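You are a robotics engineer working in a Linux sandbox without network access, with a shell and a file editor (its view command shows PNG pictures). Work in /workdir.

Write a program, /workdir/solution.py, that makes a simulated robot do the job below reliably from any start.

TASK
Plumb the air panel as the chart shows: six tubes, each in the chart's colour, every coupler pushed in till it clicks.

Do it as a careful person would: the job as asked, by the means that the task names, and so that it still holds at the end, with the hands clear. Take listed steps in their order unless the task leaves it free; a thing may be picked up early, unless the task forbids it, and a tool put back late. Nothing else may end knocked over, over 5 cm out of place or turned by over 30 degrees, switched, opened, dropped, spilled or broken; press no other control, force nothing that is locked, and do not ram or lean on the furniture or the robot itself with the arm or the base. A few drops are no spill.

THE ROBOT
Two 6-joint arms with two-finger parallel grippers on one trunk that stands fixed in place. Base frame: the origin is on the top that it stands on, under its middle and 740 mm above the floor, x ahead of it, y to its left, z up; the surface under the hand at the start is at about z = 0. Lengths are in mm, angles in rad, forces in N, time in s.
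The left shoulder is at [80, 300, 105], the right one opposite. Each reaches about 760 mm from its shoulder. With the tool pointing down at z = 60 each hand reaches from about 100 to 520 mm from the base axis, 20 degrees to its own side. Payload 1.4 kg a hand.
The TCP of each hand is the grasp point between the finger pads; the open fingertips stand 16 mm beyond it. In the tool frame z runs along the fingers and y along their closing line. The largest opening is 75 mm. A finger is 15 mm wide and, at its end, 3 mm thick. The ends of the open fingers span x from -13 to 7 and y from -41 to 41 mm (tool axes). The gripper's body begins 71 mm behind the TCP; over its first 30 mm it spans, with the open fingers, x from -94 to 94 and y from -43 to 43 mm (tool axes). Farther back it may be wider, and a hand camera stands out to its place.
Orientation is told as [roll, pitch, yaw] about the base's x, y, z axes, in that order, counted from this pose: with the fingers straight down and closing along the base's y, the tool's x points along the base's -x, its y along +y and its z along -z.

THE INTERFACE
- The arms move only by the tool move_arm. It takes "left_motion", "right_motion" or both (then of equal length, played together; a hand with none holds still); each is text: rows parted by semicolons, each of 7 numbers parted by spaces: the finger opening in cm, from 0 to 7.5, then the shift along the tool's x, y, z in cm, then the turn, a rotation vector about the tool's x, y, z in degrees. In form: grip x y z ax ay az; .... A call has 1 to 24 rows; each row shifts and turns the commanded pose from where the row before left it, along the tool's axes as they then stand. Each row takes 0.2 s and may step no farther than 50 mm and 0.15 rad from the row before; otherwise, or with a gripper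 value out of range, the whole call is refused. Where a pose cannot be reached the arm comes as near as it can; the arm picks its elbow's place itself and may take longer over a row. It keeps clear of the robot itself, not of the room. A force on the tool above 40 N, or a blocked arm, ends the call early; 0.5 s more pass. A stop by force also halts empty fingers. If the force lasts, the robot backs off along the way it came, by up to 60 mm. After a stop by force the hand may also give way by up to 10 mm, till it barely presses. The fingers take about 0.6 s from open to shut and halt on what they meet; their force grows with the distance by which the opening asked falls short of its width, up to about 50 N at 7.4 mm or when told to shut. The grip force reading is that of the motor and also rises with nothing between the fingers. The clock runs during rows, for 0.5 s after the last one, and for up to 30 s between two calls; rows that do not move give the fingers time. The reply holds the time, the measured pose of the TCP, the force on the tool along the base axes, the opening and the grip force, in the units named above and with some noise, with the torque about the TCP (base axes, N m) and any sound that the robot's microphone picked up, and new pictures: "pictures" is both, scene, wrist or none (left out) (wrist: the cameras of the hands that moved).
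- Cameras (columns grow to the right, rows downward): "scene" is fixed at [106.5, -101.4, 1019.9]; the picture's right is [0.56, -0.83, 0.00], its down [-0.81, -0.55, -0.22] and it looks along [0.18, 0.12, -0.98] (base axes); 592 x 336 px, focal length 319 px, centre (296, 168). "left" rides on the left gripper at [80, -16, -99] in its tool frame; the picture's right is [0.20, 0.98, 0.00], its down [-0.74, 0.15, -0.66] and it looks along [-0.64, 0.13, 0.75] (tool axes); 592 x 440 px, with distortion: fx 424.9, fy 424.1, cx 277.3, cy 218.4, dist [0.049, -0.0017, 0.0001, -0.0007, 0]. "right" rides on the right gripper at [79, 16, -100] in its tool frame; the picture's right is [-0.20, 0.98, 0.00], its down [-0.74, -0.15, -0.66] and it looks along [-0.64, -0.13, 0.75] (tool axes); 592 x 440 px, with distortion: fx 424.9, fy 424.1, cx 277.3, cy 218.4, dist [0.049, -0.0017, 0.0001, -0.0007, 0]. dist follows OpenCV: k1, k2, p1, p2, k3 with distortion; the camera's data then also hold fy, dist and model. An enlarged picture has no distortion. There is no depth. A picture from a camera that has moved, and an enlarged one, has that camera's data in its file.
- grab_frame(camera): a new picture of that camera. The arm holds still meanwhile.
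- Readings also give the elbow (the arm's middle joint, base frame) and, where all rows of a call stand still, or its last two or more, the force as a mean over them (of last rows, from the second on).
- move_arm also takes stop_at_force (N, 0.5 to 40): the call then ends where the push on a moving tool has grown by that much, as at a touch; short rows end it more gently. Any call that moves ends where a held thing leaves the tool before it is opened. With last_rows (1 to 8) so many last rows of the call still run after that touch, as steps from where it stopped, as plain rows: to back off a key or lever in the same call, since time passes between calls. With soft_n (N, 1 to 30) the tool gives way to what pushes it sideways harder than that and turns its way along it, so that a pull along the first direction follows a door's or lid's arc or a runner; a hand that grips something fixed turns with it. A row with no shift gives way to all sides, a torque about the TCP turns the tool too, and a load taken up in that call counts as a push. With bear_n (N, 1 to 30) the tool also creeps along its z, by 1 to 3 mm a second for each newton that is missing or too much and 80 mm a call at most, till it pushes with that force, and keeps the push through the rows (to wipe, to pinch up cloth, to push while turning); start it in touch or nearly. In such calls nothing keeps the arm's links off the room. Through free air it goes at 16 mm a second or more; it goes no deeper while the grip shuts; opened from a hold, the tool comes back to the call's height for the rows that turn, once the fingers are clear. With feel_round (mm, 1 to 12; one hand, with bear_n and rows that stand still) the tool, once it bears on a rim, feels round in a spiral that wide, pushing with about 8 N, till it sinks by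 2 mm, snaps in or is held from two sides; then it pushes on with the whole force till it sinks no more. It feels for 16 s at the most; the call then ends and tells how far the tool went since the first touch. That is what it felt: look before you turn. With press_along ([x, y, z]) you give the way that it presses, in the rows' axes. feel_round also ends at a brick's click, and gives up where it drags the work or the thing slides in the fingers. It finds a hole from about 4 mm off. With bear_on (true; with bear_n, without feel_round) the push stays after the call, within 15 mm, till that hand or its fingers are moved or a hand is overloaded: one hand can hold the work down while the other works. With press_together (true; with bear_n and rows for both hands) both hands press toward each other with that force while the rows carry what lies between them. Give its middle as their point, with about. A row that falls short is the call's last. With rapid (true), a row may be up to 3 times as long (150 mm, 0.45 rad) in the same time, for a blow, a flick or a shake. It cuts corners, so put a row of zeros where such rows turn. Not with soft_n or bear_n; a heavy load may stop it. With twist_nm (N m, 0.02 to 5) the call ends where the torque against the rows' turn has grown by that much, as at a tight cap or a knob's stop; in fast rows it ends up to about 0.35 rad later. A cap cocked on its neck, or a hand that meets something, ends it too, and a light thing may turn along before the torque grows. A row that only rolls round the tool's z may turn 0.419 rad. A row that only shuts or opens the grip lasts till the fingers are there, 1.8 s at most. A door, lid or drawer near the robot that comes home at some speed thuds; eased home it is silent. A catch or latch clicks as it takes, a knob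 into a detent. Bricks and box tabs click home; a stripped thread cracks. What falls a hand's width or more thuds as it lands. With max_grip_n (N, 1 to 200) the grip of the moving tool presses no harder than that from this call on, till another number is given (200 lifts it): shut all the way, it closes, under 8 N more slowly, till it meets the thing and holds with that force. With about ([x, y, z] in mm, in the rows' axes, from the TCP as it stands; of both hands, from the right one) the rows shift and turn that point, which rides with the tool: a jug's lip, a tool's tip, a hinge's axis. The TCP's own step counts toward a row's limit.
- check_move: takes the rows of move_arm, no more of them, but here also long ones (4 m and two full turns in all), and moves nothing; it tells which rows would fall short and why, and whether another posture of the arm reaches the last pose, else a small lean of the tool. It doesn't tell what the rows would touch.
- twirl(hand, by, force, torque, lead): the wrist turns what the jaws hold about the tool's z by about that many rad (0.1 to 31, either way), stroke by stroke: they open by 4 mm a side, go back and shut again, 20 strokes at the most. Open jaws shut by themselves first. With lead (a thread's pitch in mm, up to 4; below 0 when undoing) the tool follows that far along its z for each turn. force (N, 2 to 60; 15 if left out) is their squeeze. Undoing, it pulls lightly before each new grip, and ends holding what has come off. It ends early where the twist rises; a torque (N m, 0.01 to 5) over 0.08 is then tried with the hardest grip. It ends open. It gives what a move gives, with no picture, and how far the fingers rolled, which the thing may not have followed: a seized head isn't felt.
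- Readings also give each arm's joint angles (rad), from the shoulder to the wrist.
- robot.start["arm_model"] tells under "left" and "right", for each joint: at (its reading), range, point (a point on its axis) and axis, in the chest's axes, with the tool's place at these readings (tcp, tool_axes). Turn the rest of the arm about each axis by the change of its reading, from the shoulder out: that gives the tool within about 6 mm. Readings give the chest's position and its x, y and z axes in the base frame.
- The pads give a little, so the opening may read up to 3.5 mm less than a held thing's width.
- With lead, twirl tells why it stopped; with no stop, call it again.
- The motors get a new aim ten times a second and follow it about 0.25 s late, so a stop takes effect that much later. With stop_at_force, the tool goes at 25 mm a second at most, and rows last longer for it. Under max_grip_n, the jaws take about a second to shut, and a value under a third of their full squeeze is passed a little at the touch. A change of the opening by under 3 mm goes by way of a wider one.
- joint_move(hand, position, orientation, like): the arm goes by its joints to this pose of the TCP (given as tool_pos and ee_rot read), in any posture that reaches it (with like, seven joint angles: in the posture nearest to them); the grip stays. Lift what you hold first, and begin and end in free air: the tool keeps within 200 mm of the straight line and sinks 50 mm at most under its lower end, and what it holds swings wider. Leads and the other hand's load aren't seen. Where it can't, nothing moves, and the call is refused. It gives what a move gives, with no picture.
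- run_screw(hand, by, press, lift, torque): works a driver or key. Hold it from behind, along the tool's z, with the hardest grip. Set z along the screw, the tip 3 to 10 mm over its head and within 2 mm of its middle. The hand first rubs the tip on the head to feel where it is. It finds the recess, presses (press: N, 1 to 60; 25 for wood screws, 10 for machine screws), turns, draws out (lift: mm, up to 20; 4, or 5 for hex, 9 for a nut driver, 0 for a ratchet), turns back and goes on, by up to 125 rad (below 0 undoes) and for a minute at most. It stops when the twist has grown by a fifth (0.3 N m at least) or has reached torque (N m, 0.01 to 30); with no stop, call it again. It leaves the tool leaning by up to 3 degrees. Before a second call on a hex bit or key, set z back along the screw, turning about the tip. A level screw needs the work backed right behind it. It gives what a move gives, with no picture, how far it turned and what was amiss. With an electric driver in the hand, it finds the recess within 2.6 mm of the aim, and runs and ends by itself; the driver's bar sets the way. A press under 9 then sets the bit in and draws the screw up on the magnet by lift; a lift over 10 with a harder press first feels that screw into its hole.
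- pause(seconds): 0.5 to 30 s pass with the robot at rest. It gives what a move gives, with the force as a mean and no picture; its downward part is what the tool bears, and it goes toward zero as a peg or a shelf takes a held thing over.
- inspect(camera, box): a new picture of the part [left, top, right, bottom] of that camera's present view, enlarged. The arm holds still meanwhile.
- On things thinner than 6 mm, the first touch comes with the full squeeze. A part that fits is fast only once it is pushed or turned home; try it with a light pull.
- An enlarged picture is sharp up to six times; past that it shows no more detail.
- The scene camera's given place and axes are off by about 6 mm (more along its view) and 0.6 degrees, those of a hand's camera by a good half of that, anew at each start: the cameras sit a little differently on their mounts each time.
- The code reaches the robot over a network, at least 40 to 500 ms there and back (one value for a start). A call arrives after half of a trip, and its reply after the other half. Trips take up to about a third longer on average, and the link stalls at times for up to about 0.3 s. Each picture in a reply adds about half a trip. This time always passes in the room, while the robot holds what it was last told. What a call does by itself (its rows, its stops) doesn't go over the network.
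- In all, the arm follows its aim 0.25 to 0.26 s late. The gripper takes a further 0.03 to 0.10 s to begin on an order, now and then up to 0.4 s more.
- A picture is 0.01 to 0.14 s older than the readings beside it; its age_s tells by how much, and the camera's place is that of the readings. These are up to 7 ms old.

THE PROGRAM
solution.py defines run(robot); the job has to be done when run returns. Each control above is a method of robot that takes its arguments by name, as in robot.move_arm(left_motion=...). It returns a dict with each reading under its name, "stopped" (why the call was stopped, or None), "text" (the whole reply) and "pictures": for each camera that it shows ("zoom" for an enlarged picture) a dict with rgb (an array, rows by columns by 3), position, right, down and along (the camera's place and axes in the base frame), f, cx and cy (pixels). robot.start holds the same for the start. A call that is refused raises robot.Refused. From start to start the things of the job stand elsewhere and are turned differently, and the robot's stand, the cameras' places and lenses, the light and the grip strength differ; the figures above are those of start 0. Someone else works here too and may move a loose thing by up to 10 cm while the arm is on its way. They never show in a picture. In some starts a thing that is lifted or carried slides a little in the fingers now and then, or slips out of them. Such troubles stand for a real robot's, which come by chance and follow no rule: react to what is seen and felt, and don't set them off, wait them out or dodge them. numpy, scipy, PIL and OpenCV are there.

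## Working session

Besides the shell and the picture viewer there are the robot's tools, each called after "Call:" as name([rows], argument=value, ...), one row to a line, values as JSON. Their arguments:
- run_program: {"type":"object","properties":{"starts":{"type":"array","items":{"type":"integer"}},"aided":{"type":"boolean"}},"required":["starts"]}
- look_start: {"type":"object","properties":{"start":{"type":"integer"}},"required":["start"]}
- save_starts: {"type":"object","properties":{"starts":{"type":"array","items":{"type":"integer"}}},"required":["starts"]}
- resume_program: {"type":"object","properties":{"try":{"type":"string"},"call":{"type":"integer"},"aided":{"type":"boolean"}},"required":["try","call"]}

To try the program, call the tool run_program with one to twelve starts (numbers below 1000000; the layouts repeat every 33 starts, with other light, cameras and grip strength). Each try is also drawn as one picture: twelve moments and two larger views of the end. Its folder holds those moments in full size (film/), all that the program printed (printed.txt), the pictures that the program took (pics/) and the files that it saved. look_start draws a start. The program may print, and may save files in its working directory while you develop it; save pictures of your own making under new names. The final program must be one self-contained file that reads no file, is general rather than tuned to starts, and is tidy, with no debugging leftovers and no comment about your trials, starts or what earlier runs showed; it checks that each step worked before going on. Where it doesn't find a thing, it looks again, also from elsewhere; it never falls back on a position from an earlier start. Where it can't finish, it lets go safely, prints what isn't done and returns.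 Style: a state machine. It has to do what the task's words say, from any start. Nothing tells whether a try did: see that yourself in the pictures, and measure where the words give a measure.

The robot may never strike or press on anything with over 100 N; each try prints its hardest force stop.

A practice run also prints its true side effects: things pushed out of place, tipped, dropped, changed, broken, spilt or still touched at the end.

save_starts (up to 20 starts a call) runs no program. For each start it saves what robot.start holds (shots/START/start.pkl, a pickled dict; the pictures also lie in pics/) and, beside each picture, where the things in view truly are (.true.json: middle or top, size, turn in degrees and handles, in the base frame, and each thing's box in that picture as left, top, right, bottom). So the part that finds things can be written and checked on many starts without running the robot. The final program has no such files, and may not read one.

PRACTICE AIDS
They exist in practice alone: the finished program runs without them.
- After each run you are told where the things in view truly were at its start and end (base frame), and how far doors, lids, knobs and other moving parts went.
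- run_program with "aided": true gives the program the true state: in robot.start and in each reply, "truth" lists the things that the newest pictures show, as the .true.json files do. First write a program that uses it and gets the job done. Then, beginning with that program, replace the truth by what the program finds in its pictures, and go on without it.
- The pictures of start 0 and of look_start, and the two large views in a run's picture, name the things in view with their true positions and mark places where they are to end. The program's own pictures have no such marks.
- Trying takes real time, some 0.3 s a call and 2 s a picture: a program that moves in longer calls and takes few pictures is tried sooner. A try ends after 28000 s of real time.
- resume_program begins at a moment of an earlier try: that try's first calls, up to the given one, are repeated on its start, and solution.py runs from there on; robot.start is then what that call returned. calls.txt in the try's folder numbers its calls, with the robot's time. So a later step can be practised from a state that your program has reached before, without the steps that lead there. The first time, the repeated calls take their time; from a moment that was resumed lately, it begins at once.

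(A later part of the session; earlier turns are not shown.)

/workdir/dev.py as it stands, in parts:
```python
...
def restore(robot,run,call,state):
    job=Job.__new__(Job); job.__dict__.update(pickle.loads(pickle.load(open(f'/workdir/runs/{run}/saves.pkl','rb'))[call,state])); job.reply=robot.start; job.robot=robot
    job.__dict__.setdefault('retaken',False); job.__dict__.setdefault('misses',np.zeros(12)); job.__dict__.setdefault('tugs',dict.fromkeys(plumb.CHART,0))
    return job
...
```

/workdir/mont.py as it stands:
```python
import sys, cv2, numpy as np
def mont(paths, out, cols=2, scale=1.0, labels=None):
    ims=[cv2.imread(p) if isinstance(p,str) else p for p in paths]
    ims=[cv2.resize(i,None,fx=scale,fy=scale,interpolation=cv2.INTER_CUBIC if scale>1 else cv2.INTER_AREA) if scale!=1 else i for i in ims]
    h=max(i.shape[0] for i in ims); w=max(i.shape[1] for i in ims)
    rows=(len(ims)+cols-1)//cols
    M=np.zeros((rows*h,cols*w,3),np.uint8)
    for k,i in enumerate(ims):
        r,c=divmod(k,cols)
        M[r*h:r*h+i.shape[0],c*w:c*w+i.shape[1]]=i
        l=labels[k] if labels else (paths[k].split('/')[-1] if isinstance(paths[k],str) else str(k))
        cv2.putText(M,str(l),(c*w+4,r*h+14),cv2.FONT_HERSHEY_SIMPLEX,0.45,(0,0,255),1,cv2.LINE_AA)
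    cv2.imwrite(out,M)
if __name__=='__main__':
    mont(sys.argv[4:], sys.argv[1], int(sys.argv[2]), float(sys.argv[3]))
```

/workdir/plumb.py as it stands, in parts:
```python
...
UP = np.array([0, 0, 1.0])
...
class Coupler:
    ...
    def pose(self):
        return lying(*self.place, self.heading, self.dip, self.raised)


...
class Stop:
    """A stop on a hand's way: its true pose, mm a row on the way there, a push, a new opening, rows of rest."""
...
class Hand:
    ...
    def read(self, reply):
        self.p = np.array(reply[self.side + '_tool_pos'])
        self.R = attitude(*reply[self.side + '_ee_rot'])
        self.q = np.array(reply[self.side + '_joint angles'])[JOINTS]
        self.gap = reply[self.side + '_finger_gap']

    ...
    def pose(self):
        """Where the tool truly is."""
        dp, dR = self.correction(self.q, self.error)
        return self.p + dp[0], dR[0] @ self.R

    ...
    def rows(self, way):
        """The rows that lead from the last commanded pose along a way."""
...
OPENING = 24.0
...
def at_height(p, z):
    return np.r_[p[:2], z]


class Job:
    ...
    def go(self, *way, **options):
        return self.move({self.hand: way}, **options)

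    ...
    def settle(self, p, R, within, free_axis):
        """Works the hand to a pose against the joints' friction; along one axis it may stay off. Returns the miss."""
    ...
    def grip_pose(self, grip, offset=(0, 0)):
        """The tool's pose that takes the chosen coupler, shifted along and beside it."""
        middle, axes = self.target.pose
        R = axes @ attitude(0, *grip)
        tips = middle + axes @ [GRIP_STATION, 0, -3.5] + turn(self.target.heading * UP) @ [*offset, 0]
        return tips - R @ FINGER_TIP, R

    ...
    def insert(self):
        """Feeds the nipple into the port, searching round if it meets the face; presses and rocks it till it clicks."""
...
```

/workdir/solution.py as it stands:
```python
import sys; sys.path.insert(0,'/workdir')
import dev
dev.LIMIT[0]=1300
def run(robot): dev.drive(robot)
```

```bash
cd /workdir && cat brief.py | head -40; cat dev.py; ls runs/053_start492 | head; wc runs/053_start492/log.txt
```

```text
import sys,re,os
# compact view of a try's log: normal couplers on one line
for run in sys.argv[1:]:
    f=f'runs/{run}/log.txt'
    if not os.path.exists(f): f=f'runs/{run}/printed.txt'
    print('=====',run); out=''
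    for l in open(f):
        l=l.rstrip()
        if l.startswith('   T ') or l.startswith('   bits') or l.startswith('   port') or re.match(r'\[.*\] (choose|grasp|carry|insert|release)',l) or l.startswith('   before') or l.startswith('   push (11'): continue
        l=re.sub(r'\s+',' ',l).replace('(-0.47, 0)','').replace('[ ','[').replace(' ]',']')
        m=re.match(r' hover \[(\S+) (\S+)\] (\S+) (\S+) (\S+)(.*)',l)
        if m: l=' H%d,%d/%d(%s,%s)%s'%(float(m[1]),float(m[2]),float(m[3]),m[4],m[5],re.sub(r' ?dip -?[0-3]\b','',m[6]).replace(' ',''))
        m=re.match(r' push \(12, ([-\d., ]+)\) \[(\S+) (\S+) (\S+)\] \[.*\](.*)',l)
        if m: l=' P%s:%d,%d,%d%s'%(m[1],float(m[2]),float(m[3]),float(m[4]),m[5])
        m=re.match(r' held .* slid (.*)',l)
        if m: l=' s'+m[1]
        m=re.match(r' grip (\(.*\)) \[(\S+) (\S+) (\S+)\] (.*)',l)
        if m: l=' G%s z%s g%s'%(m[1].replace(' ','').replace('(0,0,0)',''),m[4],m[5])
        if l.startswith('plugged'): l=' OK'
        if l.startswith(' >>'): l=l[:150]
        l=l.replace('approach ','')
        out+=l if l.startswith(' ') else '\n'+l
    # drop the plain one-go couplers
    lines=[l for l in out.split('\n') if l and not (os.environ.get('ALL') is None and re.fullmatch(r'\[\d+ t=\d+\] [A-Z12 ]+( H\S+){1,2} G\S* z\S+ g12\.\d s-?[012]\.\d P14:\S+ h\S+ snap OK',l))]
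    lines=[re.sub(r'\(0\.[89]\d,0\.0\d\)|\(1\.0\d,0\.0\d\)','',l) for l in lines if not l.startswith(('panel','left','right','RESULT'))]
    txt='\n'.join(lines).replace('\nstock',' stock')
    print(re.sub(r' stock .*',lambda m:' stock'+m[0].split(' stock')[-1][:int(os.environ.get('W',0))],txt))
import pickle,sys,time,copy,numpy as np,cv2
import plumb
np.set_printoptions(precision=2,suppress=True,linewidth=250,legacy='1.25')
LIMIT=[600]
class Spy:
    def __init__(s,robot): s.r=robot; s.start=robot.start; s.Refused=robot.Refused; s.n=0; s.t=0; s.log=[(0,'start',robot.start)]; s.state=''; s.truth=[]
    def __getattr__(s,k):
        f=getattr(s.r,k)
        def g(**a):
            if s.t>LIMIT[0]: raise SystemExit('time cap')
            r=f(**a); s.n+=1; s.t=r.get('time',s.t); s.log.append((s.n,s.state,r))
            if r.get('truth') and r['pictures']: s.truth=r['truth']
            for l in r['text'].split('\n'):
                if not l.startswith(('time','left_','right_','chest','left joints','right joints','taken','heard: snap','stops so far','every row')) and 'times; it' not in l and l.strip(): print('   >> call',s.n,l[:250])
            return r
        return g
class Job(plumb.Job):
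    def take_stock(s,sightings):
        r=super().take_stock(sightings)
        print('stock',' '.join('%s%s%d,%d/%d(%.2f,%.2f)'%(plumb.COLOURS[c.colour][2],c.tube.side[0],*c.place,np.degrees(c.heading),c.score,c.clutter) for c in sorted(s.loose,key=lambda c:-c.place[1])))
        return r
    def hover(s,aside):
        v,f=super().hover(aside); t=s.target
        if f:
            c=max(f,key=lambda c:c.score-np.linalg.norm(c.place-t.place)/100-abs(plumb.wrap(c.heading-t.heading))/10)
            print('   hover',c.place.round(1),round(np.degrees(c.heading),1),round(c.score,2),round(c.clutter,2),s.grip,'dip %d'%np.degrees(c.dip),s.hand.side[0] if s.hand.side!=t.tube.side else '','~' if aside else '')
        elif v: print('   none'+'~'*bool(aside))
        return v,f
    def holds(s):
        if s.robot.state=='grasp': print('   grip',(*s.berth,round(s.landing)),(s.hand.pose()[0]-s.grip_pose(s.grip)[0]).round(1),s.hand.gap)
        elif not super().holds(): print('   LOST',s.hand.gap)
        return super().holds()
    def let_go(s):
        if s.target.score==0: print('   TUG',s.target.place.round(),round(np.degrees(s.target.heading)),'z%d'%s.target.raised,round(s.target.clutter,2),s.grip,s.hand.side[0],'gap',s.hand.gap,'to',s.hand.pose()[0].round())
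        return super().let_go()
    def slide_seen(s,view):
        r=super().slide_seen(view); print('   held',s.held[0].round(1),'slid',r); return r
    def push(s,offset,steps,dip):
        if len(steps)>3: print('   before',s.tip_at_port().round(1))
        h=super().push(offset,steps,dip)
        print('   push',(12,)+steps[-1][1:]+((dip,) if dip else ()),s.tip_at_port().round(1),s.reply[s.hand.side+'_wrist_force'],'h%d'%s.push_height(),h); return h
    def shake_off(s):
        if s.robot.state=='release': print('plugged',plumb.PORTS[s.port])
        if s.hand.gap>=2 or s.hand.pose()[0][2]<plumb.TRAVEL_Z-10: print('   shake',s.hand.gap,s.hand.pose()[0].round())
        super().shake_off()
_depth=plumb.depth_in_port
def depth_in_port(*a):
    d=_depth(*a); print('   port',d and round(d,1)); return d
plumb.depth_in_port=depth_in_port
def drive(robot,hook=None,job=None,state=None,n0=0):
    spy=Spy(robot); spy.n=n0
    if job is None: job=Job(spy); state=job.survey
    else: job.robot=spy; state=getattr(job,state)
    real=sys.stdout; sys.stdout=open('log.txt','w',buffering=1)
    saves={}; t0=time.process_time()
    try:
        while state:
            spy.state=state.__name__
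            if spy.state in ('choose','approach','grasp','carry','insert','scan','check_ports','tug'):
                d={k:v for k,v in job.__dict__.items() if k not in ('robot','reply','debug')}; saves[spy.n,spy.state]=pickle.dumps(d)
            print('[%d t=%.0f] %s'%(spy.n,job.reply['time'],spy.state), plumb.PORTS[job.port] if spy.state=='approach' else '')
            name=spy.state; state=state()
            if name=='survey' and job.panel is not None:
                print('panel',job.panel)
                for h in job.hands.values(): print(h.side,len(h.sightings),np.degrees(h.error[:9]),h.error[9:12],'rms %.2f'%np.std(h.misfit(h.error,job.panel)[15:]))
            if name in ('approach','carry') and spy.truth and job.target is not None:
                ref=np.r_[job.target.place,7] if name=='approach' else job.hand.pose()[0]
                T=[t for t in spy.truth if t['name']==plumb.COLOURS[job.target.colour]+' coupler']
                if T: t=min(T,key=lambda t:np.linalg.norm(t['centre']-ref)); print('   T',t['centre'],t['yaw']+90,t['tilt'])
            if hook and hook(job,name): break
    finally:
        for f in (sys.stdout,real): print('RESULT plugged',len(job.plugged),'tries',job.tries,'calls',spy.n,'t',job.reply['time'],'cpu %.0f'%(time.process_time()-t0),file=f)
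        sys.stdout=real
        pickle.dump(saves,open('saves.pkl','wb'))
        for _,_,r in spy.log:
            for p in r.get('pictures',{}).values(): p['rgb']=cv2.imencode('.png',p['rgb'])[1]
        pickle.dump(spy.log,open('log.pkl','wb'))
def restore(robot,run,call,state):
    job=Job.__new__(Job); job.__dict__.update(pickle.loads(pickle.load(open(f'/workdir/runs/{run}/saves.pkl','rb'))[call,state])); job.reply=robot.start; job.robot=robot
    job.__dict__.setdefault('retaken',False); job.__dict__.setdefault('misses',np.zeros(12)); job.__dict__.setdefault('tugs',dict.fromkeys(plumb.CHART,0))
    return job
def load(run):
    L=pickle.load(open(f'/workdir/runs/{run}/log.pkl','rb'))
    for _,_,r in L:
        for p in r.get('pictures',{}).values(): p['rgb']=cv2.imdecode(p['rgb'],1)
    return L
calls.txt
film
film.png
log.pkl
log.txt
pics
printed.txt
saves.pkl
solution.py
  374  3142 17040 runs/053_start492/log.txt
```

```bash
cd /workdir && ALL=1 python3 brief.py 053_start492 | cut -c1-200 | tail -120
```

```text
===== 053_start492
[0 t=0] survey stock
[7 t=12] END A H375,-161/10 G z-0.9 g12.8 s-0.5 P14:16,0,1 h-29 snap OK
[16 t=37] 2A H366,-97/38 H366,-97/38 G z-0.2 g12.7 s0.0 P14:16,-1,1 h-2 snap OK
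[27 t=57] SIDE B H378,76/7 G z0. g12.9 s0.5 P14:16,2,0 h-20 snap OK
[37 t=77] 1B H389,13/-20 H389,11/-21 G z0.3 g12.8 s0.0 P14:18,5,0 h0 snap OK
[48 t=97] 2B H379,-224/9(0.9,0.1) G(-7,-21,0) z0. g12.8 s0.0 P14:14,0,0 h-4 snap OK
[61 t=119] END B H393,-284/-34 H393,-283/-36 G z-1. g12.7 s-0.5 P14:15,0,2 h-29 snap OK
[72 t=140] 1A H375,157/-12 G(-7,0,0) z0.1 g12.8 s0.0 P14:18,4,0 h-9 snap OK
[84 t=160] SIDE A H393,220/32 H393,222/33 G z-0.2 g12.9 s0.0 P14:15,2,0 h-10 snap OK
[95 t=181] P H320,114/29(0.67,0.16)
[97 t=182] scan stock
[100 t=192] X H317,-312/-6(0.92,0.0) G z-0.8 g12.8 s-1.0 P14:17,0,0 h-16 snap OK
[110 t=211] IN H316,-365/-69(0.91,0.0) H316,-366/-73(0.96,0.0) G z-0.4 g12.8 s0.0 P14:16,0,1 h-8 snap OK
[122 t=234] OUT H330,134/9(0.76,0.33)dip4 G(-35,35,-35) z1.2 g4.2
[130 t=245] let_go shake 9.9 [317. 134. 95.]
[134 t=256] scan stock
[137 t=271] P H223,303/8(0.39,0.01)dip11 none~ H249,268/39(0.54,0.19)dip12~ >> call 147 stopped in row 7 (left hand): the force on the tool passed its limit at 46 N (the readings are from after the st
[147 t=288] let_go
[148 t=291] scan stock
[151 t=298] OUT H257,279/4(0.95,0.0) >> call 154 left hand would fall short: row 2 (row 2: the arm would meet the robot's body; short by 39.0 mm and 0.0 rad; another posture of the arm r G z1.3 g12.9 
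[161 t=317] P H275,173/-28(0.87,0.0) H273,166/-31(0.89,0.0) G(14,7,0) z1.5 g0.0
[170 t=328] let_go
[171 t=331] scan stock
[174 t=337] tug
[187 t=363] let_go TUG [226. 281.] 76 z0 0.11 (-0.2, 0) l gap 4.3 to [263. 331. 26.]
[188 t=366] scan stock
[191 t=373] P H252,200/-56(0.89,0.0) G(14,7,0) z1.7 g0.0
[198 t=383] let_go
[199 t=386] scan stock
[202 t=392] P H233,183/-56(0.9,0.0) G(14,7,0) z2.6 g0.0
[209 t=401] let_go
[210 t=404] scan stock
[213 t=410] P >> call 214 left hand would fall short: row 2 (row 2: the arm would meet the robot's body; short by 53.0 mm and 0.0 rad; another posture of the arm r >> call 215 left hand would fall sho
[224 t=422] let_go >> call 225 left hand out of reach, approached as far as the arm can: row 4 (row 4: the arm would meet the robot's body; short by 19.0 mm and 0.0 rad shake 32.0 [192. 187. 30.] >> c
[228 t=427] scan >> call 229 left hand out of reach, approached as far as the arm can: row 1 (row 1: the arm would meet the robot's body; short by 27.0 mm and 0.0 rad >> call 230 left hand out of reac
[231 t=432] tug >> call 232 left hand out of reach, approached as far as the arm can: row 1 (row 1: the arm would meet the robot's body; short by 28.0 mm and 0.0 rad >> call 233 left hand out of reach
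[248 t=449] let_go TUG [302. 210.] -18 z22 1.38 (-0.47, -0.4) l gap 0.0 to [193. 187. 32.] >> call 249 left hand out of reach, approached as far as the arm can: row 4 (row 4: the arm would meet the ro
[252 t=454] scan >> call 253 left hand out of reach, approached as far as the arm can: row 1 (row 1: the arm would meet the robot's body; short by 27.0 mm and 0.0 rad >> call 254 left hand out of reac
[255 t=459] P >> call 257 left hand would fall short: row 1 (row 1: the arm would meet the robot's body; short by 62.0 mm and 0.279 rad; another posture of the arm >> call 258 left hand would fall sho
[266 t=469] let_go
[267 t=472] scan stock
[275 t=488] P >> call 278 left hand out of reach, approached as far as the arm can: row 7 (row 7: the arm would meet the robot's body; short by 6.0 mm and 0.122 ra H201,165/-68(0.92,0.0) G(-21,35,0) z
[282 t=499] let_go
[283 t=502] scan stock
[291 t=517] P >> call 293 left hand would fall short: row 2 (row 2: the arm would meet the robot's body; short by 64.0 mm and 0.0 rad; no clear posture reaches the >> call 294 left hand would fall sho
[302 t=528] let_go
[303 t=531] scan stock
[312 t=551] check_ports
[314 t=555] scan stock
[323 t=574] tug
[336 t=599] let_go TUG [218. 289.] 56 z-1 0 (-0.2, 0) l gap 4.7 to [234. 347. 23.]
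[337 t=602] scan stock
[345 t=619] P >> call 348 left hand out of reach, approached as far as the arm can: row 7 (row 7: the arm would meet the robot's body; short by 10.0 mm and 0.122 r H186,210/-75(0.91,0.0) >> call 353 s
[353 t=631] let_go
[354 t=634] scan stock
[363 t=652] check_ports
[365 t=656] scan stock
[374 t=674] finish
[375 t=676] report
Not done: the black tube is not plugged into P.
```

```bash
cd /workdir && cat pics.py; python3 pics.py 053_start492 3 0.7 96:left 123:left 132-139:left; sed -n '/^\[122/,/^\[174/p' runs/053_start492/log.txt | cut -c1-260
```

```text
import sys,dev,cv2
from mont import mont
# python3 pics.py run cols scale call[:side] ...
L=dev.load(sys.argv[1]); ims=[];lab=[]
for a in sys.argv[4:]:
    rng,_,side=a.partition(':'); lo,_,hi=rng.partition('-'); hi=hi or lo
    for n,s,r in L:
        if int(lo)<=n<=int(hi):
            for k,p in r.get('pictures',{}).items():
                if k!='scene' and k.startswith(side): ims.append(p['rgb'][:300,:,::-1].copy()); lab.append(f'{n} {s} {k}')
mont(ims,'v/a.png',int(sys.argv[2]),float(sys.argv[3]),lab); print(lab)
['135 scan left', '136 scan left', '137 scan left', '139 approach left']
[122 t=234] choose 
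[122 t=234] approach OUT
   hover [330.2 134.3] 9.0 0.76 0.33 (-0.47, 0) dip 4  
[127 t=238] grasp 
   grip (-35, 35, -35) [1.3 0.3 1.2] 4.2
[130 t=245] let_go 
   shake 9.9 [317. 134.  95.]
[134 t=256] scan 
stock al265,276/-18(0.88,0.03) al243,261/39(0.80,0.24)
[137 t=271] choose 
[137 t=271] approach P
   hover [223.9 303.9] 8.9 0.39 0.01 (-0.47, 0) dip 11  
   none~
   hover [249.2 268.3] 39.8 0.54 0.19 (-0.47, 0) dip 12  ~
[145 t=282] grasp 
   >> call 147 stopped in row 7 (left hand): the force on the tool passed its limit at 46 N (the readings are from after the stop); the commanded pose is now the measured one
   grip (-28, -14, -9) [-14.4   4.6   6.4] 0.0
[147 t=288] let_go 
[148 t=291] scan 
stock al254,275/6(1.01,0.01) al238,200/30(1.04,0.00)
[151 t=298] choose 
[151 t=298] approach OUT
   hover [257. 279.] 4.2 0.95 0.0 (-0.47, 0) dip 0  
   >> call 154 left hand would fall short: row 2 (row 2: the arm would meet the robot's body; short by 39.0 mm and 0.0 rad; another posture of the arm reaches the last pose)
[155 t=301] grasp 
   grip (0, 0, 0) [-2.1  3.2  1.3] 12.9
[157 t=305] carry 
   held [-7.1 -0.  17.1] slid 0.0
[158 t=308] insert 
   before [-7.1 -1.4 -0.5]
   push (12, 14) [16.3  2.2  0.7] [-12.8, -0.7, -6.4] h-8 snap
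[160 t=312] release 
plugged OUT
[161 t=317] choose 
[161 t=317] approach P
   hover [275.4 173.7] -28.2 0.87 0.0 (-0.47, 0) dip 0  
   hover [273.3 166.9] -31.5 0.89 0.0 (-0.47, 0) dip 1  
[167 t=322] grasp 
   grip (14, 7, 0) [-1.3 -0.9  1.5] 0.0
[170 t=328] let_go 
[171 t=331] scan 
stock al257,149/-42(0.90,0.00)
[174 t=337] choose 
```

View /workdir/v/a.png

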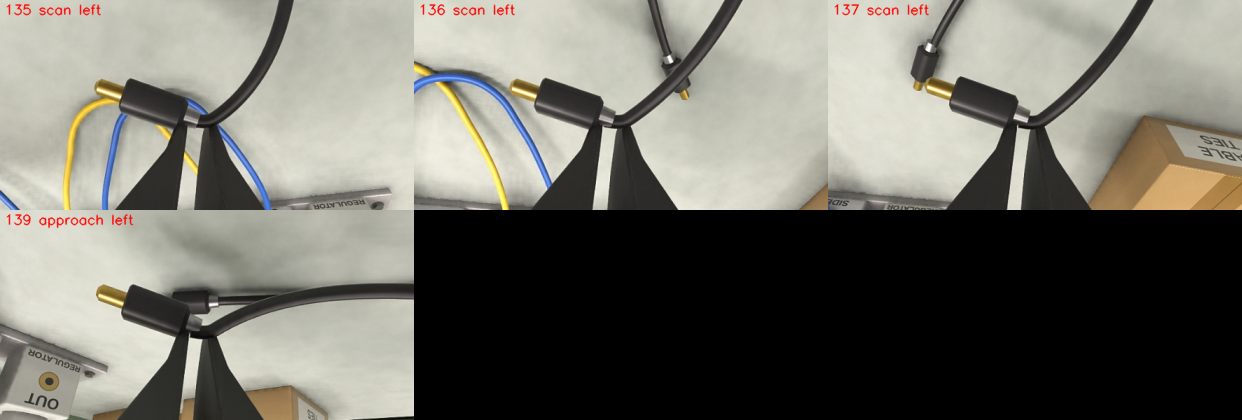

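```bash
cd /workdir && python3 pics.py 053_start492 3 0.7 123-127:left 150-152:left 162-166:left 172:left 192-194:left 203-205:left; grep -n "" runs/053_start492/calls.txt | sed -n 126,136p | cut -c1-200
```

```text
['125 approach left', '150 scan left', '151 scan left', '163 approach left', '165 approach left', '172 scan left', '193 approach left', '204 approach left']
126:126 238.8 s check_move
127:127 239.0 s check_move
128:128 241.1 s move_arm
129:129 242.0 s move_arm
130:130 245.2 s move_arm
131:131 248.3 s move_arm
132:132 251.1 s move_arm
133:133 253.6 s move_arm
134:134 256.1 s move_arm
135:135 257.8 s move_arm
136:136 264.1 s move_arm
```

View /workdir/v/a.png

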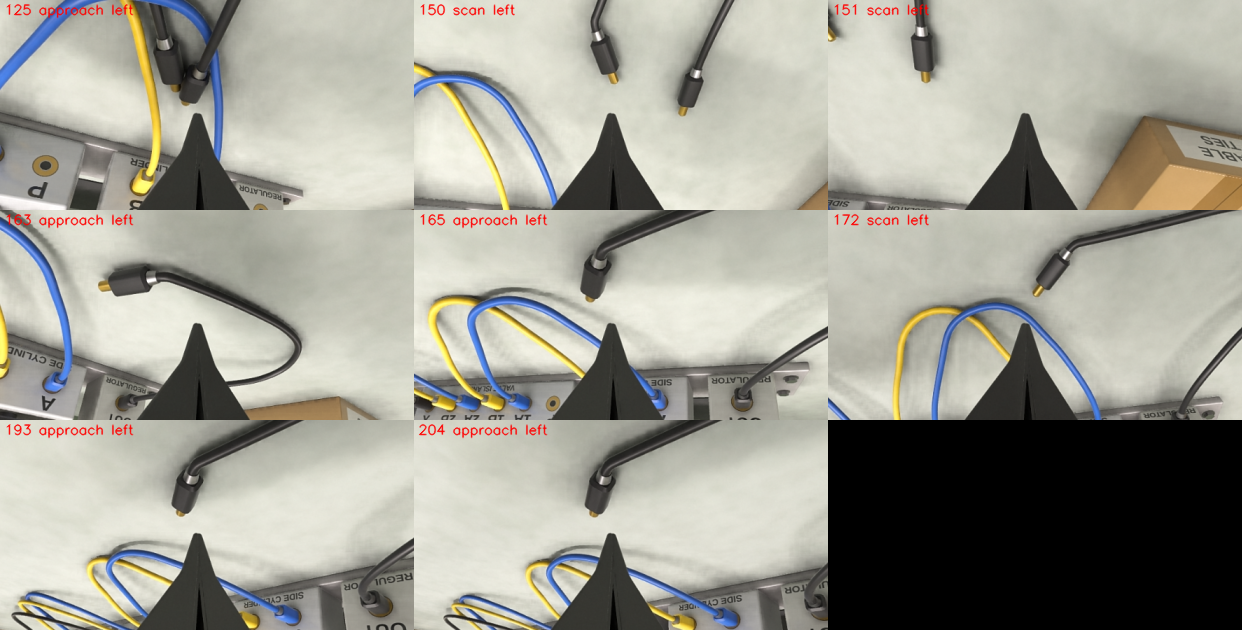

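```bash
cd /workdir && cat res.py; echo ----; cat exp.py | head -40; echo ----; cat shake.py | head -60; echo; cat mont.py; ls runs | tail -22
```

```text
import sys
run,call,state=sys.argv[1:4]; stop=sys.argv[4] if len(sys.argv)>4 else 'False'
open('solution.py','w').write(f'''import sys; sys.path.insert(0,'/workdir')
import dev
def run(robot):
    dev.LIMIT[0]=900
    dev.drive(robot,hook=lambda job,name:{stop},job=dev.restore(robot,{run!r},{call},{state!r}),state={state!r},n0={call})
''')
----
import sys, pickle
from core import *
np.set_printoptions(precision=2,suppress=True,linewidth=200)
def resume(robot,run,start):
    st=pickle.load(open(f'/workdir/shots/{start}/start.pkl','rb'))
    g=Rig(robot,st); g.hands,g.panel=pickle.load(open(f'/workdir/runs/{run}/cal.pkl','rb')); g.lens=st['pictures']
    for h in g.hands.values(): h.read(robot.start); h.aim=(h.p,h.R)
    return g
def truth(g,name):
    for t in g.reply.get('truth',[]):
        if name in t['name'] and 'coupler' in t['name']: print('      T',t['name'],t['centre'],t['yaw']+90,t['tilt'])
def done(g):
    pickle.dump(g.log,open('log.pkl','wb')); pickle.dump((g.hands,g.panel),open('cal.pkl','wb'))
----
import sys; sys.path.insert(0,'/workdir')
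import cv2,numpy as np,plumb
from plumb import *
def run(robot):
    s=robot.start
    if 'left' not in s['pictures']: s['pictures'].update(robot.grab_frame(camera='left')['pictures'])
    if 'right' not in s['pictures']: s['pictures'].update(robot.grab_frame(camera='right')['pictures'])
    job=Job(robot); h=job.hand=job.hands['left']
    def gap(name):
        job.go(Stop(opening=0,wait=2),pictures='wrist'); print(name,h.gap,h.p,job.reply['stopped']); return h.gap<2
    R=attitude(0,-0.3,0)
    job.go(Stop(np.array([330,360,100.]),R,opening=45)); z=18
    for name,pitch,d,dz in (('back',-0.3,(-60,0),2),('fwd',-0.3,(60,0),2),('left',-0.3,(0,50),2),('right',-0.3,(0,-50),2),("backlow",-0.6,(-60,0),-4)):
        R=attitude(0,pitch,0); d=np.r_[d,0]; p=np.array([330,360,z+dz])-d/2
        job.go(Stop(at_height(p,70),R,opening=45),Stop(p,R,12),Stop(p+d,R,12))
        print('   ',h.p,job.reply['left_wrist_force'],job.reply['stopped'],'reach' in job.reply['text'])
        job.go(Stop(at_height(p+d,90),R,15))
        if gap(name): return

import sys, cv2, numpy as np
def mont(paths, out, cols=2, scale=1.0, labels=None):
    ims=[cv2.imread(p) if isinstance(p,str) else p for p in paths]
    ims=[cv2.resize(i,None,fx=scale,fy=scale,interpolation=cv2.INTER_CUBIC if scale>1 else cv2.INTER_AREA) if scale!=1 else i for i in ims]
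    h=max(i.shape[0] for i in ims); w=max(i.shape[1] for i in ims)
    rows=(len(ims)+cols-1)//cols
    M=np.zeros((rows*h,cols*w,3),np.uint8)
    for k,i in enumerate(ims):
        r,c=divmod(k,cols)
        M[r*h:r*h+i.shape[0],c*w:c*w+i.shape[1]]=i
        l=labels[k] if labels else (paths[k].split('/')[-1] if isinstance(paths[k],str) else str(k))
        cv2.putText(M,str(l),(c*w+4,r*h+14),cv2.FONT_HERSHEY_SIMPLEX,0.45,(0,0,255),1,cv2.LINE_AA)
    cv2.imwrite(out,M)
if __name__=='__main__':
    mont(sys.argv[4:], sys.argv[1], int(sys.argv[2]), float(sys.argv[3]))
046_start428
046_start429
046_start430
046_start431
046_start432
047_start425
048_start425
049_start425
050_start425
051_start425
052_start425
053_start448
053_start456
053_start458
053_start459
053_start462
053_start491
053_start492
053_start495
053_start524
053_start525
053_start557
```

```bash
cd /workdir && cat > solution.py <<'EOF'
import sys; sys.path.insert(0,'/workdir')
import dev,plumb,numpy as np
from plumb import *
def run(robot):
    job=dev.restore(robot,'053_start492',127,'grasp'); h=job.hand
    p,R=job.grip_pose(job.grip)
    berth,landing=job.grip_pose(job.grip,job.berth)[0],job.grip_pose(job.grip,(job.landing,0))[0]
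    over=16*UP
    def step(name,*way):
        job.go(*way,pictures='wrist',keep_aim=True)
        print(name,(h.pose()[0]-p).round(1),h.gap,job.reply['left_wrist_force'])
        for t in job.reply.get('truth',[]):
            if t['name']=='black coupler' and t['centre'][1]>0: print('      T',t['centre'],t['yaw']+90,t['tilt'])
    h.aim=(h.p,h.R)
    step('berth',Stop(berth+over-30*R[:,2],R),Stop(berth+over,R,20))
    step('sweep',Stop(landing+over,R,12))
    job.settle(landing+over,R,2.0,UP); h.aim=(h.p,h.R)
    step('open',Stop(opening=OPENING,wait=1))
    step('down',Stop(landing+3*UP,R,10))
    step('slide',Stop(p+3*UP,R,12),Stop(p,R,10,wait=1))
    step('shut',Stop(opening=0,wait=2))
    q,R1=h.pose()
    step('open',Stop(q+UP,R1,opening=24,wait=2))
    step('rise',Stop(at_height(q,95),R1,20))
    step('shut',Stop(opening=0,wait=1))
EOF
```

```text
(no output)
```

Call:
resume_program(try="053_start492", call=127, aided=true)

```text
start 492: the program ran to its end; ended at 257 s after 9 calls; force stops 0; side effects: none; picture: runs/054_start492/film.png
truly, at the start (base frame, mm): black air tube middle [190.0, 147.0, 5.0]; black coupler middle [285.0, 202.0, 8.0], turned -78.0 degrees; black coupler middle [299.0, 138.0, 7.0], turned -77.0 degrees; blue air tube middle [287.0, 205.0, 4.0]; blue coupler middle [396.0, 208.0, 7.0], turned -105.0 degrees; blue coupler middle [379.0, 146.0, 7.0], turned -105.0 degrees; yellow air tube middle [276.0, 24.0, 4.0]; yellow coupler middle [378.0, 64.0, 7.0], turned -85.0 degrees; yellow coupler middle [383.0, 1.0, 7.0], turned -85.0 degrees; blue air tube middle [257.0, -159.0, 4.0]; blue coupler middle [355.0, -111.0, 7.0], turned -81.0 degrees; blue coupler middle [365.0, -174.0, 7.0], turned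 -81.0 degrees; yellow air tube middle [271.0, -272.0, 4.0]; yellow coupler middle [370.0, -235.0, 7.0], turned -82.0 degrees; yellow coupler middle [379.0, -299.0, 7.0], turned -82.0 degrees; black air tube middle [196.0, -338.0, 4.0]
truly, at the end (base frame, mm): black air tube middle [231.0, 91.0, 5.0]; black coupler middle [335.0, 122.0, 8.0], turned -86.0 degrees; black coupler middle [329.0, 96.0, 7.0], turned -68.0 degrees; blue air tube middle [339.0, 86.0, 23.0]; blue coupler middle [435.0, 170.0, 40.0], turned -90.0 degrees; blue coupler middle [435.0, 0.0, 40.0], turned -90.0 degrees; yellow air tube middle [338.0, 40.0, 21.0]; yellow coupler middle [435.0, 120.0, 40.0], turned -90.0 degrees; yellow coupler middle [435.0, -40.0, 40.0], turned -90.0 degrees; blue air tube middle [338.0, -159.0, 21.0]; blue coupler middle [435.0, -80.0, 40.0], turned -90.0 degrees; blue coupler middle [435.0, -240.0, 40.0], turned -91.0 degrees; yellow air tube middle [339.0, -200.0, 23.0]; yellow coupler middle [435.0, -120.0, 40.0], turned -90.0 degrees; yellow coupler middle [435.0, -290.0, 40.0], turned -90.0 degrees; black air tube middle [344.0, -264.0, 27.0]
berth [-38.8  28.7  16.9] 0.0 [0.1, 0.8, 0.9]
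      T [331.0, 123.0, 8.0] 7.0 82
      T [321.0, 104.0, 7.0] 29.0 90
sweep [-33.1  -6.6  16.4] 0.0 [-1.0, 1.5, -0.5]
      T [331.0, 123.0, 8.0] 7.0 82
      T [321.0, 104.0, 7.0] 29.0 90
open [-33.2  -7.3  16.5] 24.0 [0.5, -0.4, 0.6]
      T [331.0, 123.0, 8.0] 7.0 82
      T [321.0, 104.0, 7.0] 29.0 90
down [-34.5  -5.7   4.1] 24.0 [1.3, -0.6, 2.2]
      T [331.0, 123.0, 8.0] 7.0 86
      T [321.0, 104.0, 8.0] 29.0 94
slide [-2.2  1.2  0.6] 24.0 [-2.3, -0.7, 0.3]
      T [337.0, 121.0, 7.0] 6.0 87
      T [326.0, 101.0, 7.0] 24.0 90
shut [-0.5  1.   0.3] 14.8 [0.1, 0.8, 0.9]
      T [339.0, 126.0, 7.0] 7.0 89
      T [327.0, 101.0, 7.0] 25.0 90
open [-1.1  2.3  0.9] 23.8 [-0.4, 0.3, -1.2]
      T [338.0, 123.0, 8.0] 5.0 87
      T [329.0, 96.0, 7.0] 21.0 90
rise [-0.9  1.6 75.2] 23.8 [0.1, 1.0, -0.9]
      T [335.0, 122.0, 8.0] 4.0 86
      T [329.0, 96.0, 7.0] 22.0 90
shut [-1.   1.3 76.1] 0.0 [-0.3, 0.8, -0.8]
      T [335.0, 122.0, 8.0] 4.0 86
      T [329.0, 96.0, 7.0] 22.0 90
```

```bash
cd /workdir && grep -m1 panel runs/053_start492/log.txt; cat > solution.py <<'EOF'
import sys; sys.path.insert(0,'/workdir')
import dev,plumb,numpy as np
from plumb import *
def run(robot):
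    job=dev.restore(robot,'053_start492',127,'grasp'); h=job.hand; h.read(robot.start)
    p,R=job.grip_pose(job.grip)
    def step(name,*way):
        job.go(*way,pictures='both',keep_aim=True)
        print(name,(h.pose()[0]-p).round(1),h.gap,job.reply['left_wrist_force'])
        for t in job.reply.get('truth',[]):
            if t['name']=='black coupler' and t['centre'][1]>0: print('      T',t['centre'],t['yaw']+90,t['tilt'])
    h.aim=(h.p,h.R); h.opening=0
    step('now',Stop(wait=1))
    q,R1=h.pose()
    step('open',Stop(q+UP,R1,opening=24,wait=2))
    step('rise',Stop(at_height(q,40),R1,20))
    step('rise',Stop(at_height(q,95),R1,20))
    step('shut',Stop(opening=0,wait=1))
EOF
```

```text
panel [449.76 -44.91   0.04]
```

Call:
resume_program(try="053_start492", call=130, aided=true)

```text
start 492: the program ran to its end; ended at 252 s after 5 calls; force stops 0; side effects: ap black0 tube a is still touched; ap black0 tube is still touched; ap black0 tube b does not stay where it was left; picture: runs/055_start492/film.png
truly, at the start (base frame, mm): black air tube middle [190.0, 147.0, 5.0]; black coupler middle [285.0, 202.0, 8.0], turned -78.0 degrees; black coupler middle [299.0, 138.0, 7.0], turned -77.0 degrees; blue air tube middle [287.0, 205.0, 4.0]; blue coupler middle [396.0, 208.0, 7.0], turned -105.0 degrees; blue coupler middle [379.0, 146.0, 7.0], turned -105.0 degrees; yellow air tube middle [276.0, 24.0, 4.0]; yellow coupler middle [378.0, 64.0, 7.0], turned -85.0 degrees; yellow coupler middle [383.0, 1.0, 7.0], turned -85.0 degrees; blue air tube middle [257.0, -159.0, 4.0]; blue coupler middle [355.0, -111.0, 7.0], turned -81.0 degrees; blue coupler middle [365.0, -174.0, 7.0], turned -81.0 degrees; yellow air tube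 middle [271.0, -272.0, 4.0]; yellow coupler middle [370.0, -235.0, 7.0], turned -82.0 degrees; yellow coupler middle [379.0, -299.0, 7.0], turned -82.0 degrees; black air tube middle [196.0, -338.0, 4.0]
truly, at the end (base frame, mm): black air tube middle [276.0, 182.0, 51.0]; black coupler middle [318.0, 101.0, 81.0], turned 159.0 degrees; black coupler middle [225.0, 107.0, 14.0], turned -69.0 degrees; blue air tube middle [338.0, 85.0, 24.0]; blue coupler middle [435.0, 170.0, 40.0], turned -90.0 degrees; blue coupler middle [435.0, 0.0, 40.0], turned -90.0 degrees; yellow air tube middle [338.0, 40.0, 22.0]; yellow coupler middle [435.0, 120.0, 40.0], turned -89.0 degrees; yellow coupler middle [435.0, -40.0, 40.0], turned -90.0 degrees; blue air tube middle [338.0, -159.0, 21.0]; blue coupler middle [435.0, -80.0, 40.0], turned -90.0 degrees; blue coupler middle [435.0, -240.0, 40.0], turned -91.0 degrees; yellow air tube middle [339.0, -200.0, 23.0]; yellow coupler middle [435.0, -120.0, 40.0], turned -90.0 degrees; yellow coupler middle [435.0, -290.0, 40.0], turned -90.0 degrees; black air tube middle [344.0, -264.0, 27.0]
now [1.5 0.3 1.2] 4.1 [0.6, 0.6, 1.6]
      T [340.0, 108.0, 9.0] -17.0 76
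      T [301.0, 53.0, 8.0] 130.0 90
open [0.8 0.5 1.8] 24.0 [-1.0, 0.1, 0.7]
      T [341.0, 99.0, 9.0] -16.0 76
      T [303.0, 49.0, 8.0] 131.0 90
rise [ 2.5 -0.5 19.7] 24.0 [2.4, 1.6, 0.2]
      T [322.0, 93.0, 27.0] 256.0 84
      T [292.0, 48.0, 11.0] 118.0 71
rise [ 0.6  0.7 73.8] 24.0 [0.0, 0.9, -1.2]
      T [320.0, 95.0, 80.0] 252.0 81
      T [240.0, 119.0, 15.0] 25.0 52
shut [-0.3  0.9 74.6] 10.0 [0.7, -0.1, -0.6]
      T [318.0, 101.0, 81.0] 249.0 80
      T [226.0, 108.0, 14.0] 21.0 54
```

```bash
cd /workdir && ls runs/055_start492/pics | head -20; python3 - <<'EOF'
import glob,cv2
from mont import mont
fs=sorted(glob.glob('runs/055_start492/pics/*left.png'))[-5:]
mont([cv2.imread(f)[:330,100:500] for f in fs],'v/a.png',3,1.0,[f.split('/')[-1] for f in fs])
EOF
```

```text
163_left.json
163_left.png
163_scene.json
163_scene.png
164_left.json
164_left.png
164_scene.json
164_scene.png
165_left.json
165_left.png
165_scene.json
165_scene.png
166_left.json
166_left.png
166_scene.json
166_scene.png
167_left.json
167_left.png
167_scene.json
167_scene.png
```

View /workdir/v/a.png

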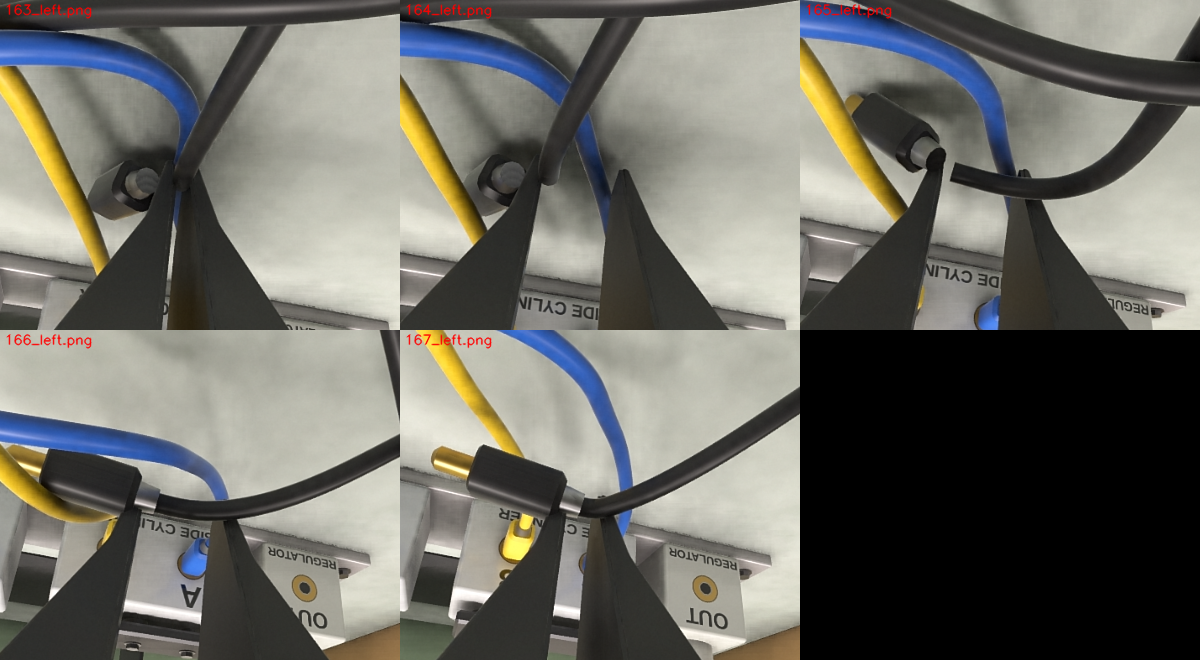

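```bash
cd /workdir && python3 - <<'EOF'
import glob,re,collections
st=collections.defaultdict(lambda:[0,0]); rows=[]
for f in sorted(glob.glob('runs/*/log.txt')):
    run=f.split('/')[1]; L=open(f).read().split('\n'); cl=None
    for i,l in enumerate(L):
        m=re.match(r'\s+hover \[.*\] (\S+) (\S+) (\S+)',l)
        if m: cl=float(m[3])
        m=re.match(r'\s+grip \((\S+), (\S+), (\S+)\) \[(.*)\] (\S+)',l)
        if m:
            b=(int(m[1]),int(m[2])); land=int(m[3]); gap=float(m[5]); ok=11<gap<15
            key=('slide' if land else 'berth' if any(b) else 'plain', 'clut' if (cl or 0)>0.08 else 'free')
            st[key][0]+=ok; st[key][1]+=1
            shake=any('shake' in x for x in L[i+1:i+4])
            if land or shake: rows.append((run,b,land,cl,gap,'SHAKE' if shake else ''))
for k,v in sorted(st.items()): print(k,v)
print(' | '.join('%s %s %d c%.2f g%.1f %s'%r for r in rows).replace('_start','/'))
EOF
```

```text
('berth', 'clut') [151, 158]
('berth', 'free') [232, 249]
('plain', 'clut') [9, 10]
('plain', 'free') [1329, 1330]
('slide', 'clut') [85, 101]
('slide', 'free') [55, 55]
020/33 (-28, 14) -19 c0.17 g12.8  | 020/42 (-14, 28) -14 c0.18 g12.0  | 020/47 (-7, 21) -7 c0.20 g12.9  | 020/50 (-7, -14) -7 c0.13 g12.7  | 020/51 (-21, 14) -14 c0.02 g12.9  | 020/51 (7, 21) 7 c0.25 g12.9  | 020/55 (7, -7) 2 c0.03 g12.8  | 020/55 (-7, -14) -7 c0.11 g13.0  | 020/62 (-7, -14) -7 c0.03 g13.0  | 020/62 (-35, 35) -35 c0.36 g5.4  | 020/63 (-35, 35) -23 c0.33 g6.5  | 022/33 (-28, 14) -19 c0.20 g12.8  | 022/37 (-21, 14) -21 c0.10 g12.9  | 022/42 (14, 0) 9 c0.20 g12.8  | 022/47 (-42, 21) -14 c0.02 g12.9  | 022/47 (-7, 14) -7 c0.20 g12.9  | 022/47 (-14, 14) -14 c0.18 g12.9  | 022/50 (-7, -14) -7 c0.11 g13.0  | 022/51 (-21, 14) -7 c0.02 g12.9  | 022/51 (7, 14) 7 c0.23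 g12.9  | 022/51 (-14, -14) -9 c0.04 g12.9  | 022/55 (-14, -14) -14 c0.22 g12.8  | 022/62 (-7, -14) -7 c0.02 g12.8  | 022/62 (-21, 35) -21 c0.42 g13.1  | 022/63 (7, 7) 7 c0.39 g0.0  | 022/63 (21, -7) 14 c0.22 g13.3  | 023/68 (-14, -21) -14 c0.16 g12.9  | 023/69 (-7, -14) -7 c0.02 g12.7  | 023/72 (-14, 14) -14 c0.22 g12.9  | 023/77 (-14, 14) -5 c0.01 g13.0  | 023/79 (-28, 14) -19 c0.07 g13.0  | 023/82 (-7, 14) -5 c0.02 g12.6  | 024/86 (-28, -28) -28 c0.38 g6.6 SHAKE | 024/87 (-7, 14) -7 c0.25 g13.0  | 024/89 (-7, 14) -7 c0.20 g12.6  | 024/91 (-14, 14) -14 c0.04 g12.8  | 024/92 (-28, -14) -9 c0.06 g12.8  | 025/132 (-28, 14) -19 c0.20 g13.0  | 025/136 (-21, 14) -21 c0.08 g12.7  | 025/141 (7, -14) 5 c0.03 g12.9  | 025/146 (-14, 14) -14 c0.17 g12.8  | 025/146 (-35, 21) -12 c0.03 g12.8  | 025/146 (-7, 14) -7 c0.23 g12.8  | 025/149 (-7, -14) -7 c0.10 g12.8  | 025/150 (-21, 7) -7 c0.02 g12.8  | 025/150 (7, 14) 7 c0.24 g12.8  | 025/154 (-7, -14) -7 c0.15 g13.0  | 025/161 (-7, -14) -7 c0.02 g12.7  | 025/161 (21, 0) 21 c0.38 g12.7  | 025/162 (14, 7) 14 c0.32 g19.2  | 025/162 (14, 7) 14 c0.31 g12.8  | 027/133 (7, 14) 5 c0.20 g12.8  | 027/134 (-21, -28) -21 c0.34 g13.2  | 027/135 (-7, -14) -7 c0.02 g12.9  | 027/138 (-14, 14) -14 c0.20 g12.7  | 027/138 (-14, -14) -9 c0.17 g13.0  | 027/142 (-7, -14) -2 c0.01 g12.9  | 027/143 (-14, 14) -5 c0.01 g12.6  | 027/145 (-28, 14) -19 c0.04 g12.7  | 029/231 (-7, 21) -7 c0.25 g13.0  | 029/231 (-14, -14) -14 c0.20 g12.7  | 029/231 (-21, -14) -7 c0.15 g12.5  | 029/233 (-14, -21) -14 c0.19 g12.9  | 029/234 (-7, -14) -7 c0.01 g12.9  | 029/235 (-42, 7) -14 c0.24 g13.1  | 029/235 (-14, 21) -14 c0.09 g12.8  | 029/236 (-14, 21) -14 c0.23 g13.2  | 029/237 (-14, 14) -14 c0.20 g12.8  | 029/240 (14, 0) 9 c0.20 g12.8  | 029/245 (-14, 14) -14 c0.18 g13.0  | 029/245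 (-35, 21) -12 c0.03 g12.7  | 029/245 (-7, 14) -7 c0.21 g12.7  | 029/252 (-7, 14) -7 c0.25 g12.9  | 032/264 (-35, 14) -23 c0.24 g12.8  | 032/267 (-7, -14) -7 c0.15 g12.8  | 032/267 (-7, -14) -7 c0.03 g12.8  | 032/268 (7, -21) 7 c0.28 g12.8  | 032/268 (-14, 21) -14 c0.04 g12.8  | 032/269 (-21, -14) -7 c0.02 g12.7  | 032/269 (7, -14) 7 c0.27 g12.7  | 032/269 (7, -14) 5 c0.02 g13.3  | 032/273 (14, 0) 9 c0.18 g12.6  | 032/278 (-14, 14) -14 c0.20 g12.9  | 032/278 (-35, 21) -12 c0.03 g12.9  | 032/278 (-7, 14) -7 c0.17 g12.9  | 032/281 (-7, -14) -7 c0.12 g12.7  | 032/286 (-7, -14) -7 c0.05 g12.8  | 033/297 (-21, -14) -21 c0.18 g0.0  | 033/297 (-28, 14) -19 c0.17 g12.8  | 033/297 (21, -35) 21 c0.00 g12.8  | 033/297 (-14, -14) -9 c0.00 g13.0  | 033/306 (7, 7) 7 c0.17 g12.7  | 033/311 (-14, 14) -14 c0.18 g12.9  | 033/311 (-35, 21) -12 c0.03 g12.9  | 033/311 (-7, 14) -7 c0.23 g12.6  | 033/314 (-7, -14) -7 c0.10 g12.5  | 033/314 (-7, 14) -7 c0.19 g13.9  | 033/315 (-21, 7) -7 c0.02 g12.9  | 033/315 (7, 14) 7 c0.23 g12.6  | 033/319 (-7, -14) -7 c0.11 g13.0  | 033/324 (7, 0) 2 c0.06 g12.8  | 033/326 (-7, -14) -7 c0.13 g12.8  | 033/326 (14, 7) 14 c0.37 g12.8  | 033/326 (-28, 7) -9 c0.04 g12.8  | 034/324 (-14, -28) -14 c0.15 g0.0  | 035/324 (14, 14) 9 c0.34 g13.0  | 035/324 (21, -35) 14 c0.07 g12.8  | 041/330 (-28, 14) -19 c0.17 g13.0  | 041/333 (-7, -14) -7 c0.03 g12.7  | 041/334 (-21, 14) -21 c0.08 g12.8  | 041/335 (-14, 21) -14 c0.29 g12.9  | 041/335 (-7, 14) -7 c0.22 g12.9  | 041/344 (-7, 14) -7 c0.16 g12.7  | 041/344 (-35, 21) -12 c0.02 g12.7  | 041/344 (-7, 14) -7 c0.16 g12.7  | 041/347 (-7, -14) -7 c0.08 g12.8  | 041/351 (-7, 14) -7 c0.25 g13.0  | 041/359 (-7, -14) -7 c0.02 g12.8  | 041/359 (-35, 35) -23 c0.38 g12.9  | 041/360 (-35, 35) -35 c0.34 g0.0  | 042/363 (-14, -14) -14 c0.18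 g12.8  | 042/363 (-21, -14) -7 c0.13 g12.8  | 042/363 (-21, 7) -7 c0.19 g0.0  | 042/363 (-35, 14) -23 c0.27 g0.0  | 042/366 (-7, -14) -7 c0.02 g12.9  | 042/367 (7, -14) 7 c0.14 g12.7  | 042/367 (-28, 0) -9 c0.01 g14.1  | 042/367 (-14, 21) -14 c0.03 g12.8  | 042/372 (-7, 28) -2 c0.20 g14.8  | 042/377 (-14, 14) -14 c0.17 g12.8  | 042/377 (-35, 21) -12 c0.03 g12.8  | 042/380 (-7, -14) -7 c0.09 g12.8  | 042/381 (-21, 14) -7 c0.02 g12.9  | 042/381 (7, 21) 7 c0.24 g12.9  | 053/458 (-7, -14) -7 c0.02 g12.8  | 053/458 (-21, 35) -21 c0.40 g13.0  | 053/458 (-28, -21) -9 c0.01 g12.8  | 053/459 (-35, 35) -35 c0.35 g4.3  | 053/459 (-42, -21) -14 c0.13 g6.8  | 053/459 (-42, -21) -14 c0.12 g7.2  | 053/459 (-28, 0) -9 c0.05 g13.0  | 053/462 (-14, -14) -14 c0.24 g12.8  | 053/462 (-14, -14) -5 c0.10 g12.8  | 053/491 (-7, -14) -7 c0.04 g12.7  | 053/491 (-21, 35) -21 c0.41 g4.2  | 053/492 (-35, 35) -35 c0.33 g4.2 SHAKE | 053/492 (-28, -14) -9 c0.19 g0.0  | 053/492 (14, 7) 0 c0.00 g24.0 SHAKE | 053/495 (-28, 14) -19 c0.19 g12.9  | 053/524 (-7, -14) -7 c0.05 g12.7  | 053/524 (-21, 35) -21 c0.42 g13.0  | 053/524 (-28, -21) -9 c0.01 g12.7  | 053/525 (-35, 35) -35 c0.37 g14.6  | 053/525 (-28, 21) -9 c0.09 g12.8  | 053/557 (-7, -14) -7 c0.03 g13.0  | 053/557 (-21, 35) -21 c0.41 g13.0  | 053/557 (-28, -21) -9 c0.01 g13.0 
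```

```bash
cd /workdir && cat > x1.py <<'EOF'
import sys; sys.path.insert(0,'/workdir')
import dev,plumb,numpy as np
from plumb import *
def go(robot,openings):
    job=dev.restore(robot,'053_start492',127,'grasp'); h=job.hand
    p,R=job.grip_pose(job.grip)
    berth,landing=job.grip_pose(job.grip,job.berth)[0],job.grip_pose(job.grip,(job.landing,0))[0]
    over=16*UP
    def step(name,*way,**k):
        job.go(*way,pictures='wrist',**k)
        print(name,(h.pose()[0]-p).round(1),h.gap,job.reply['left_wrist_force'])
        for t in job.reply.get('truth',[]):
            if t['name']=='black coupler' and t['centre'][1]>0: print('      T',t['centre'],t['yaw']+90,t['tilt'])
    job.go(Stop(berth+over-30*R[:,2],R),Stop(berth+over,R,20),Stop(landing+over,R,12))
    job.settle(landing+over,R,2.0,UP)
    step('slide',Stop(opening=OPENING,wait=1),Stop(landing+3*UP,R,10),Stop(p+3*UP,R,12),Stop(p,R,10,wait=1))
    for o in openings: step('shut %g'%o,Stop(opening=o,wait=2),keep_aim=True)
    q,R1=h.pose()
    step('open',Stop(q+UP,R1,opening=24,wait=2),Stop(at_height(q,95),R1,20),Stop(opening=0,wait=1))
EOF
cat > solution.py <<'EOF'
import sys; sys.path.insert(0,'/workdir')
import x1
def run(robot): x1.go(robot,[9,0])
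EOF
```

```text
(no output)
```

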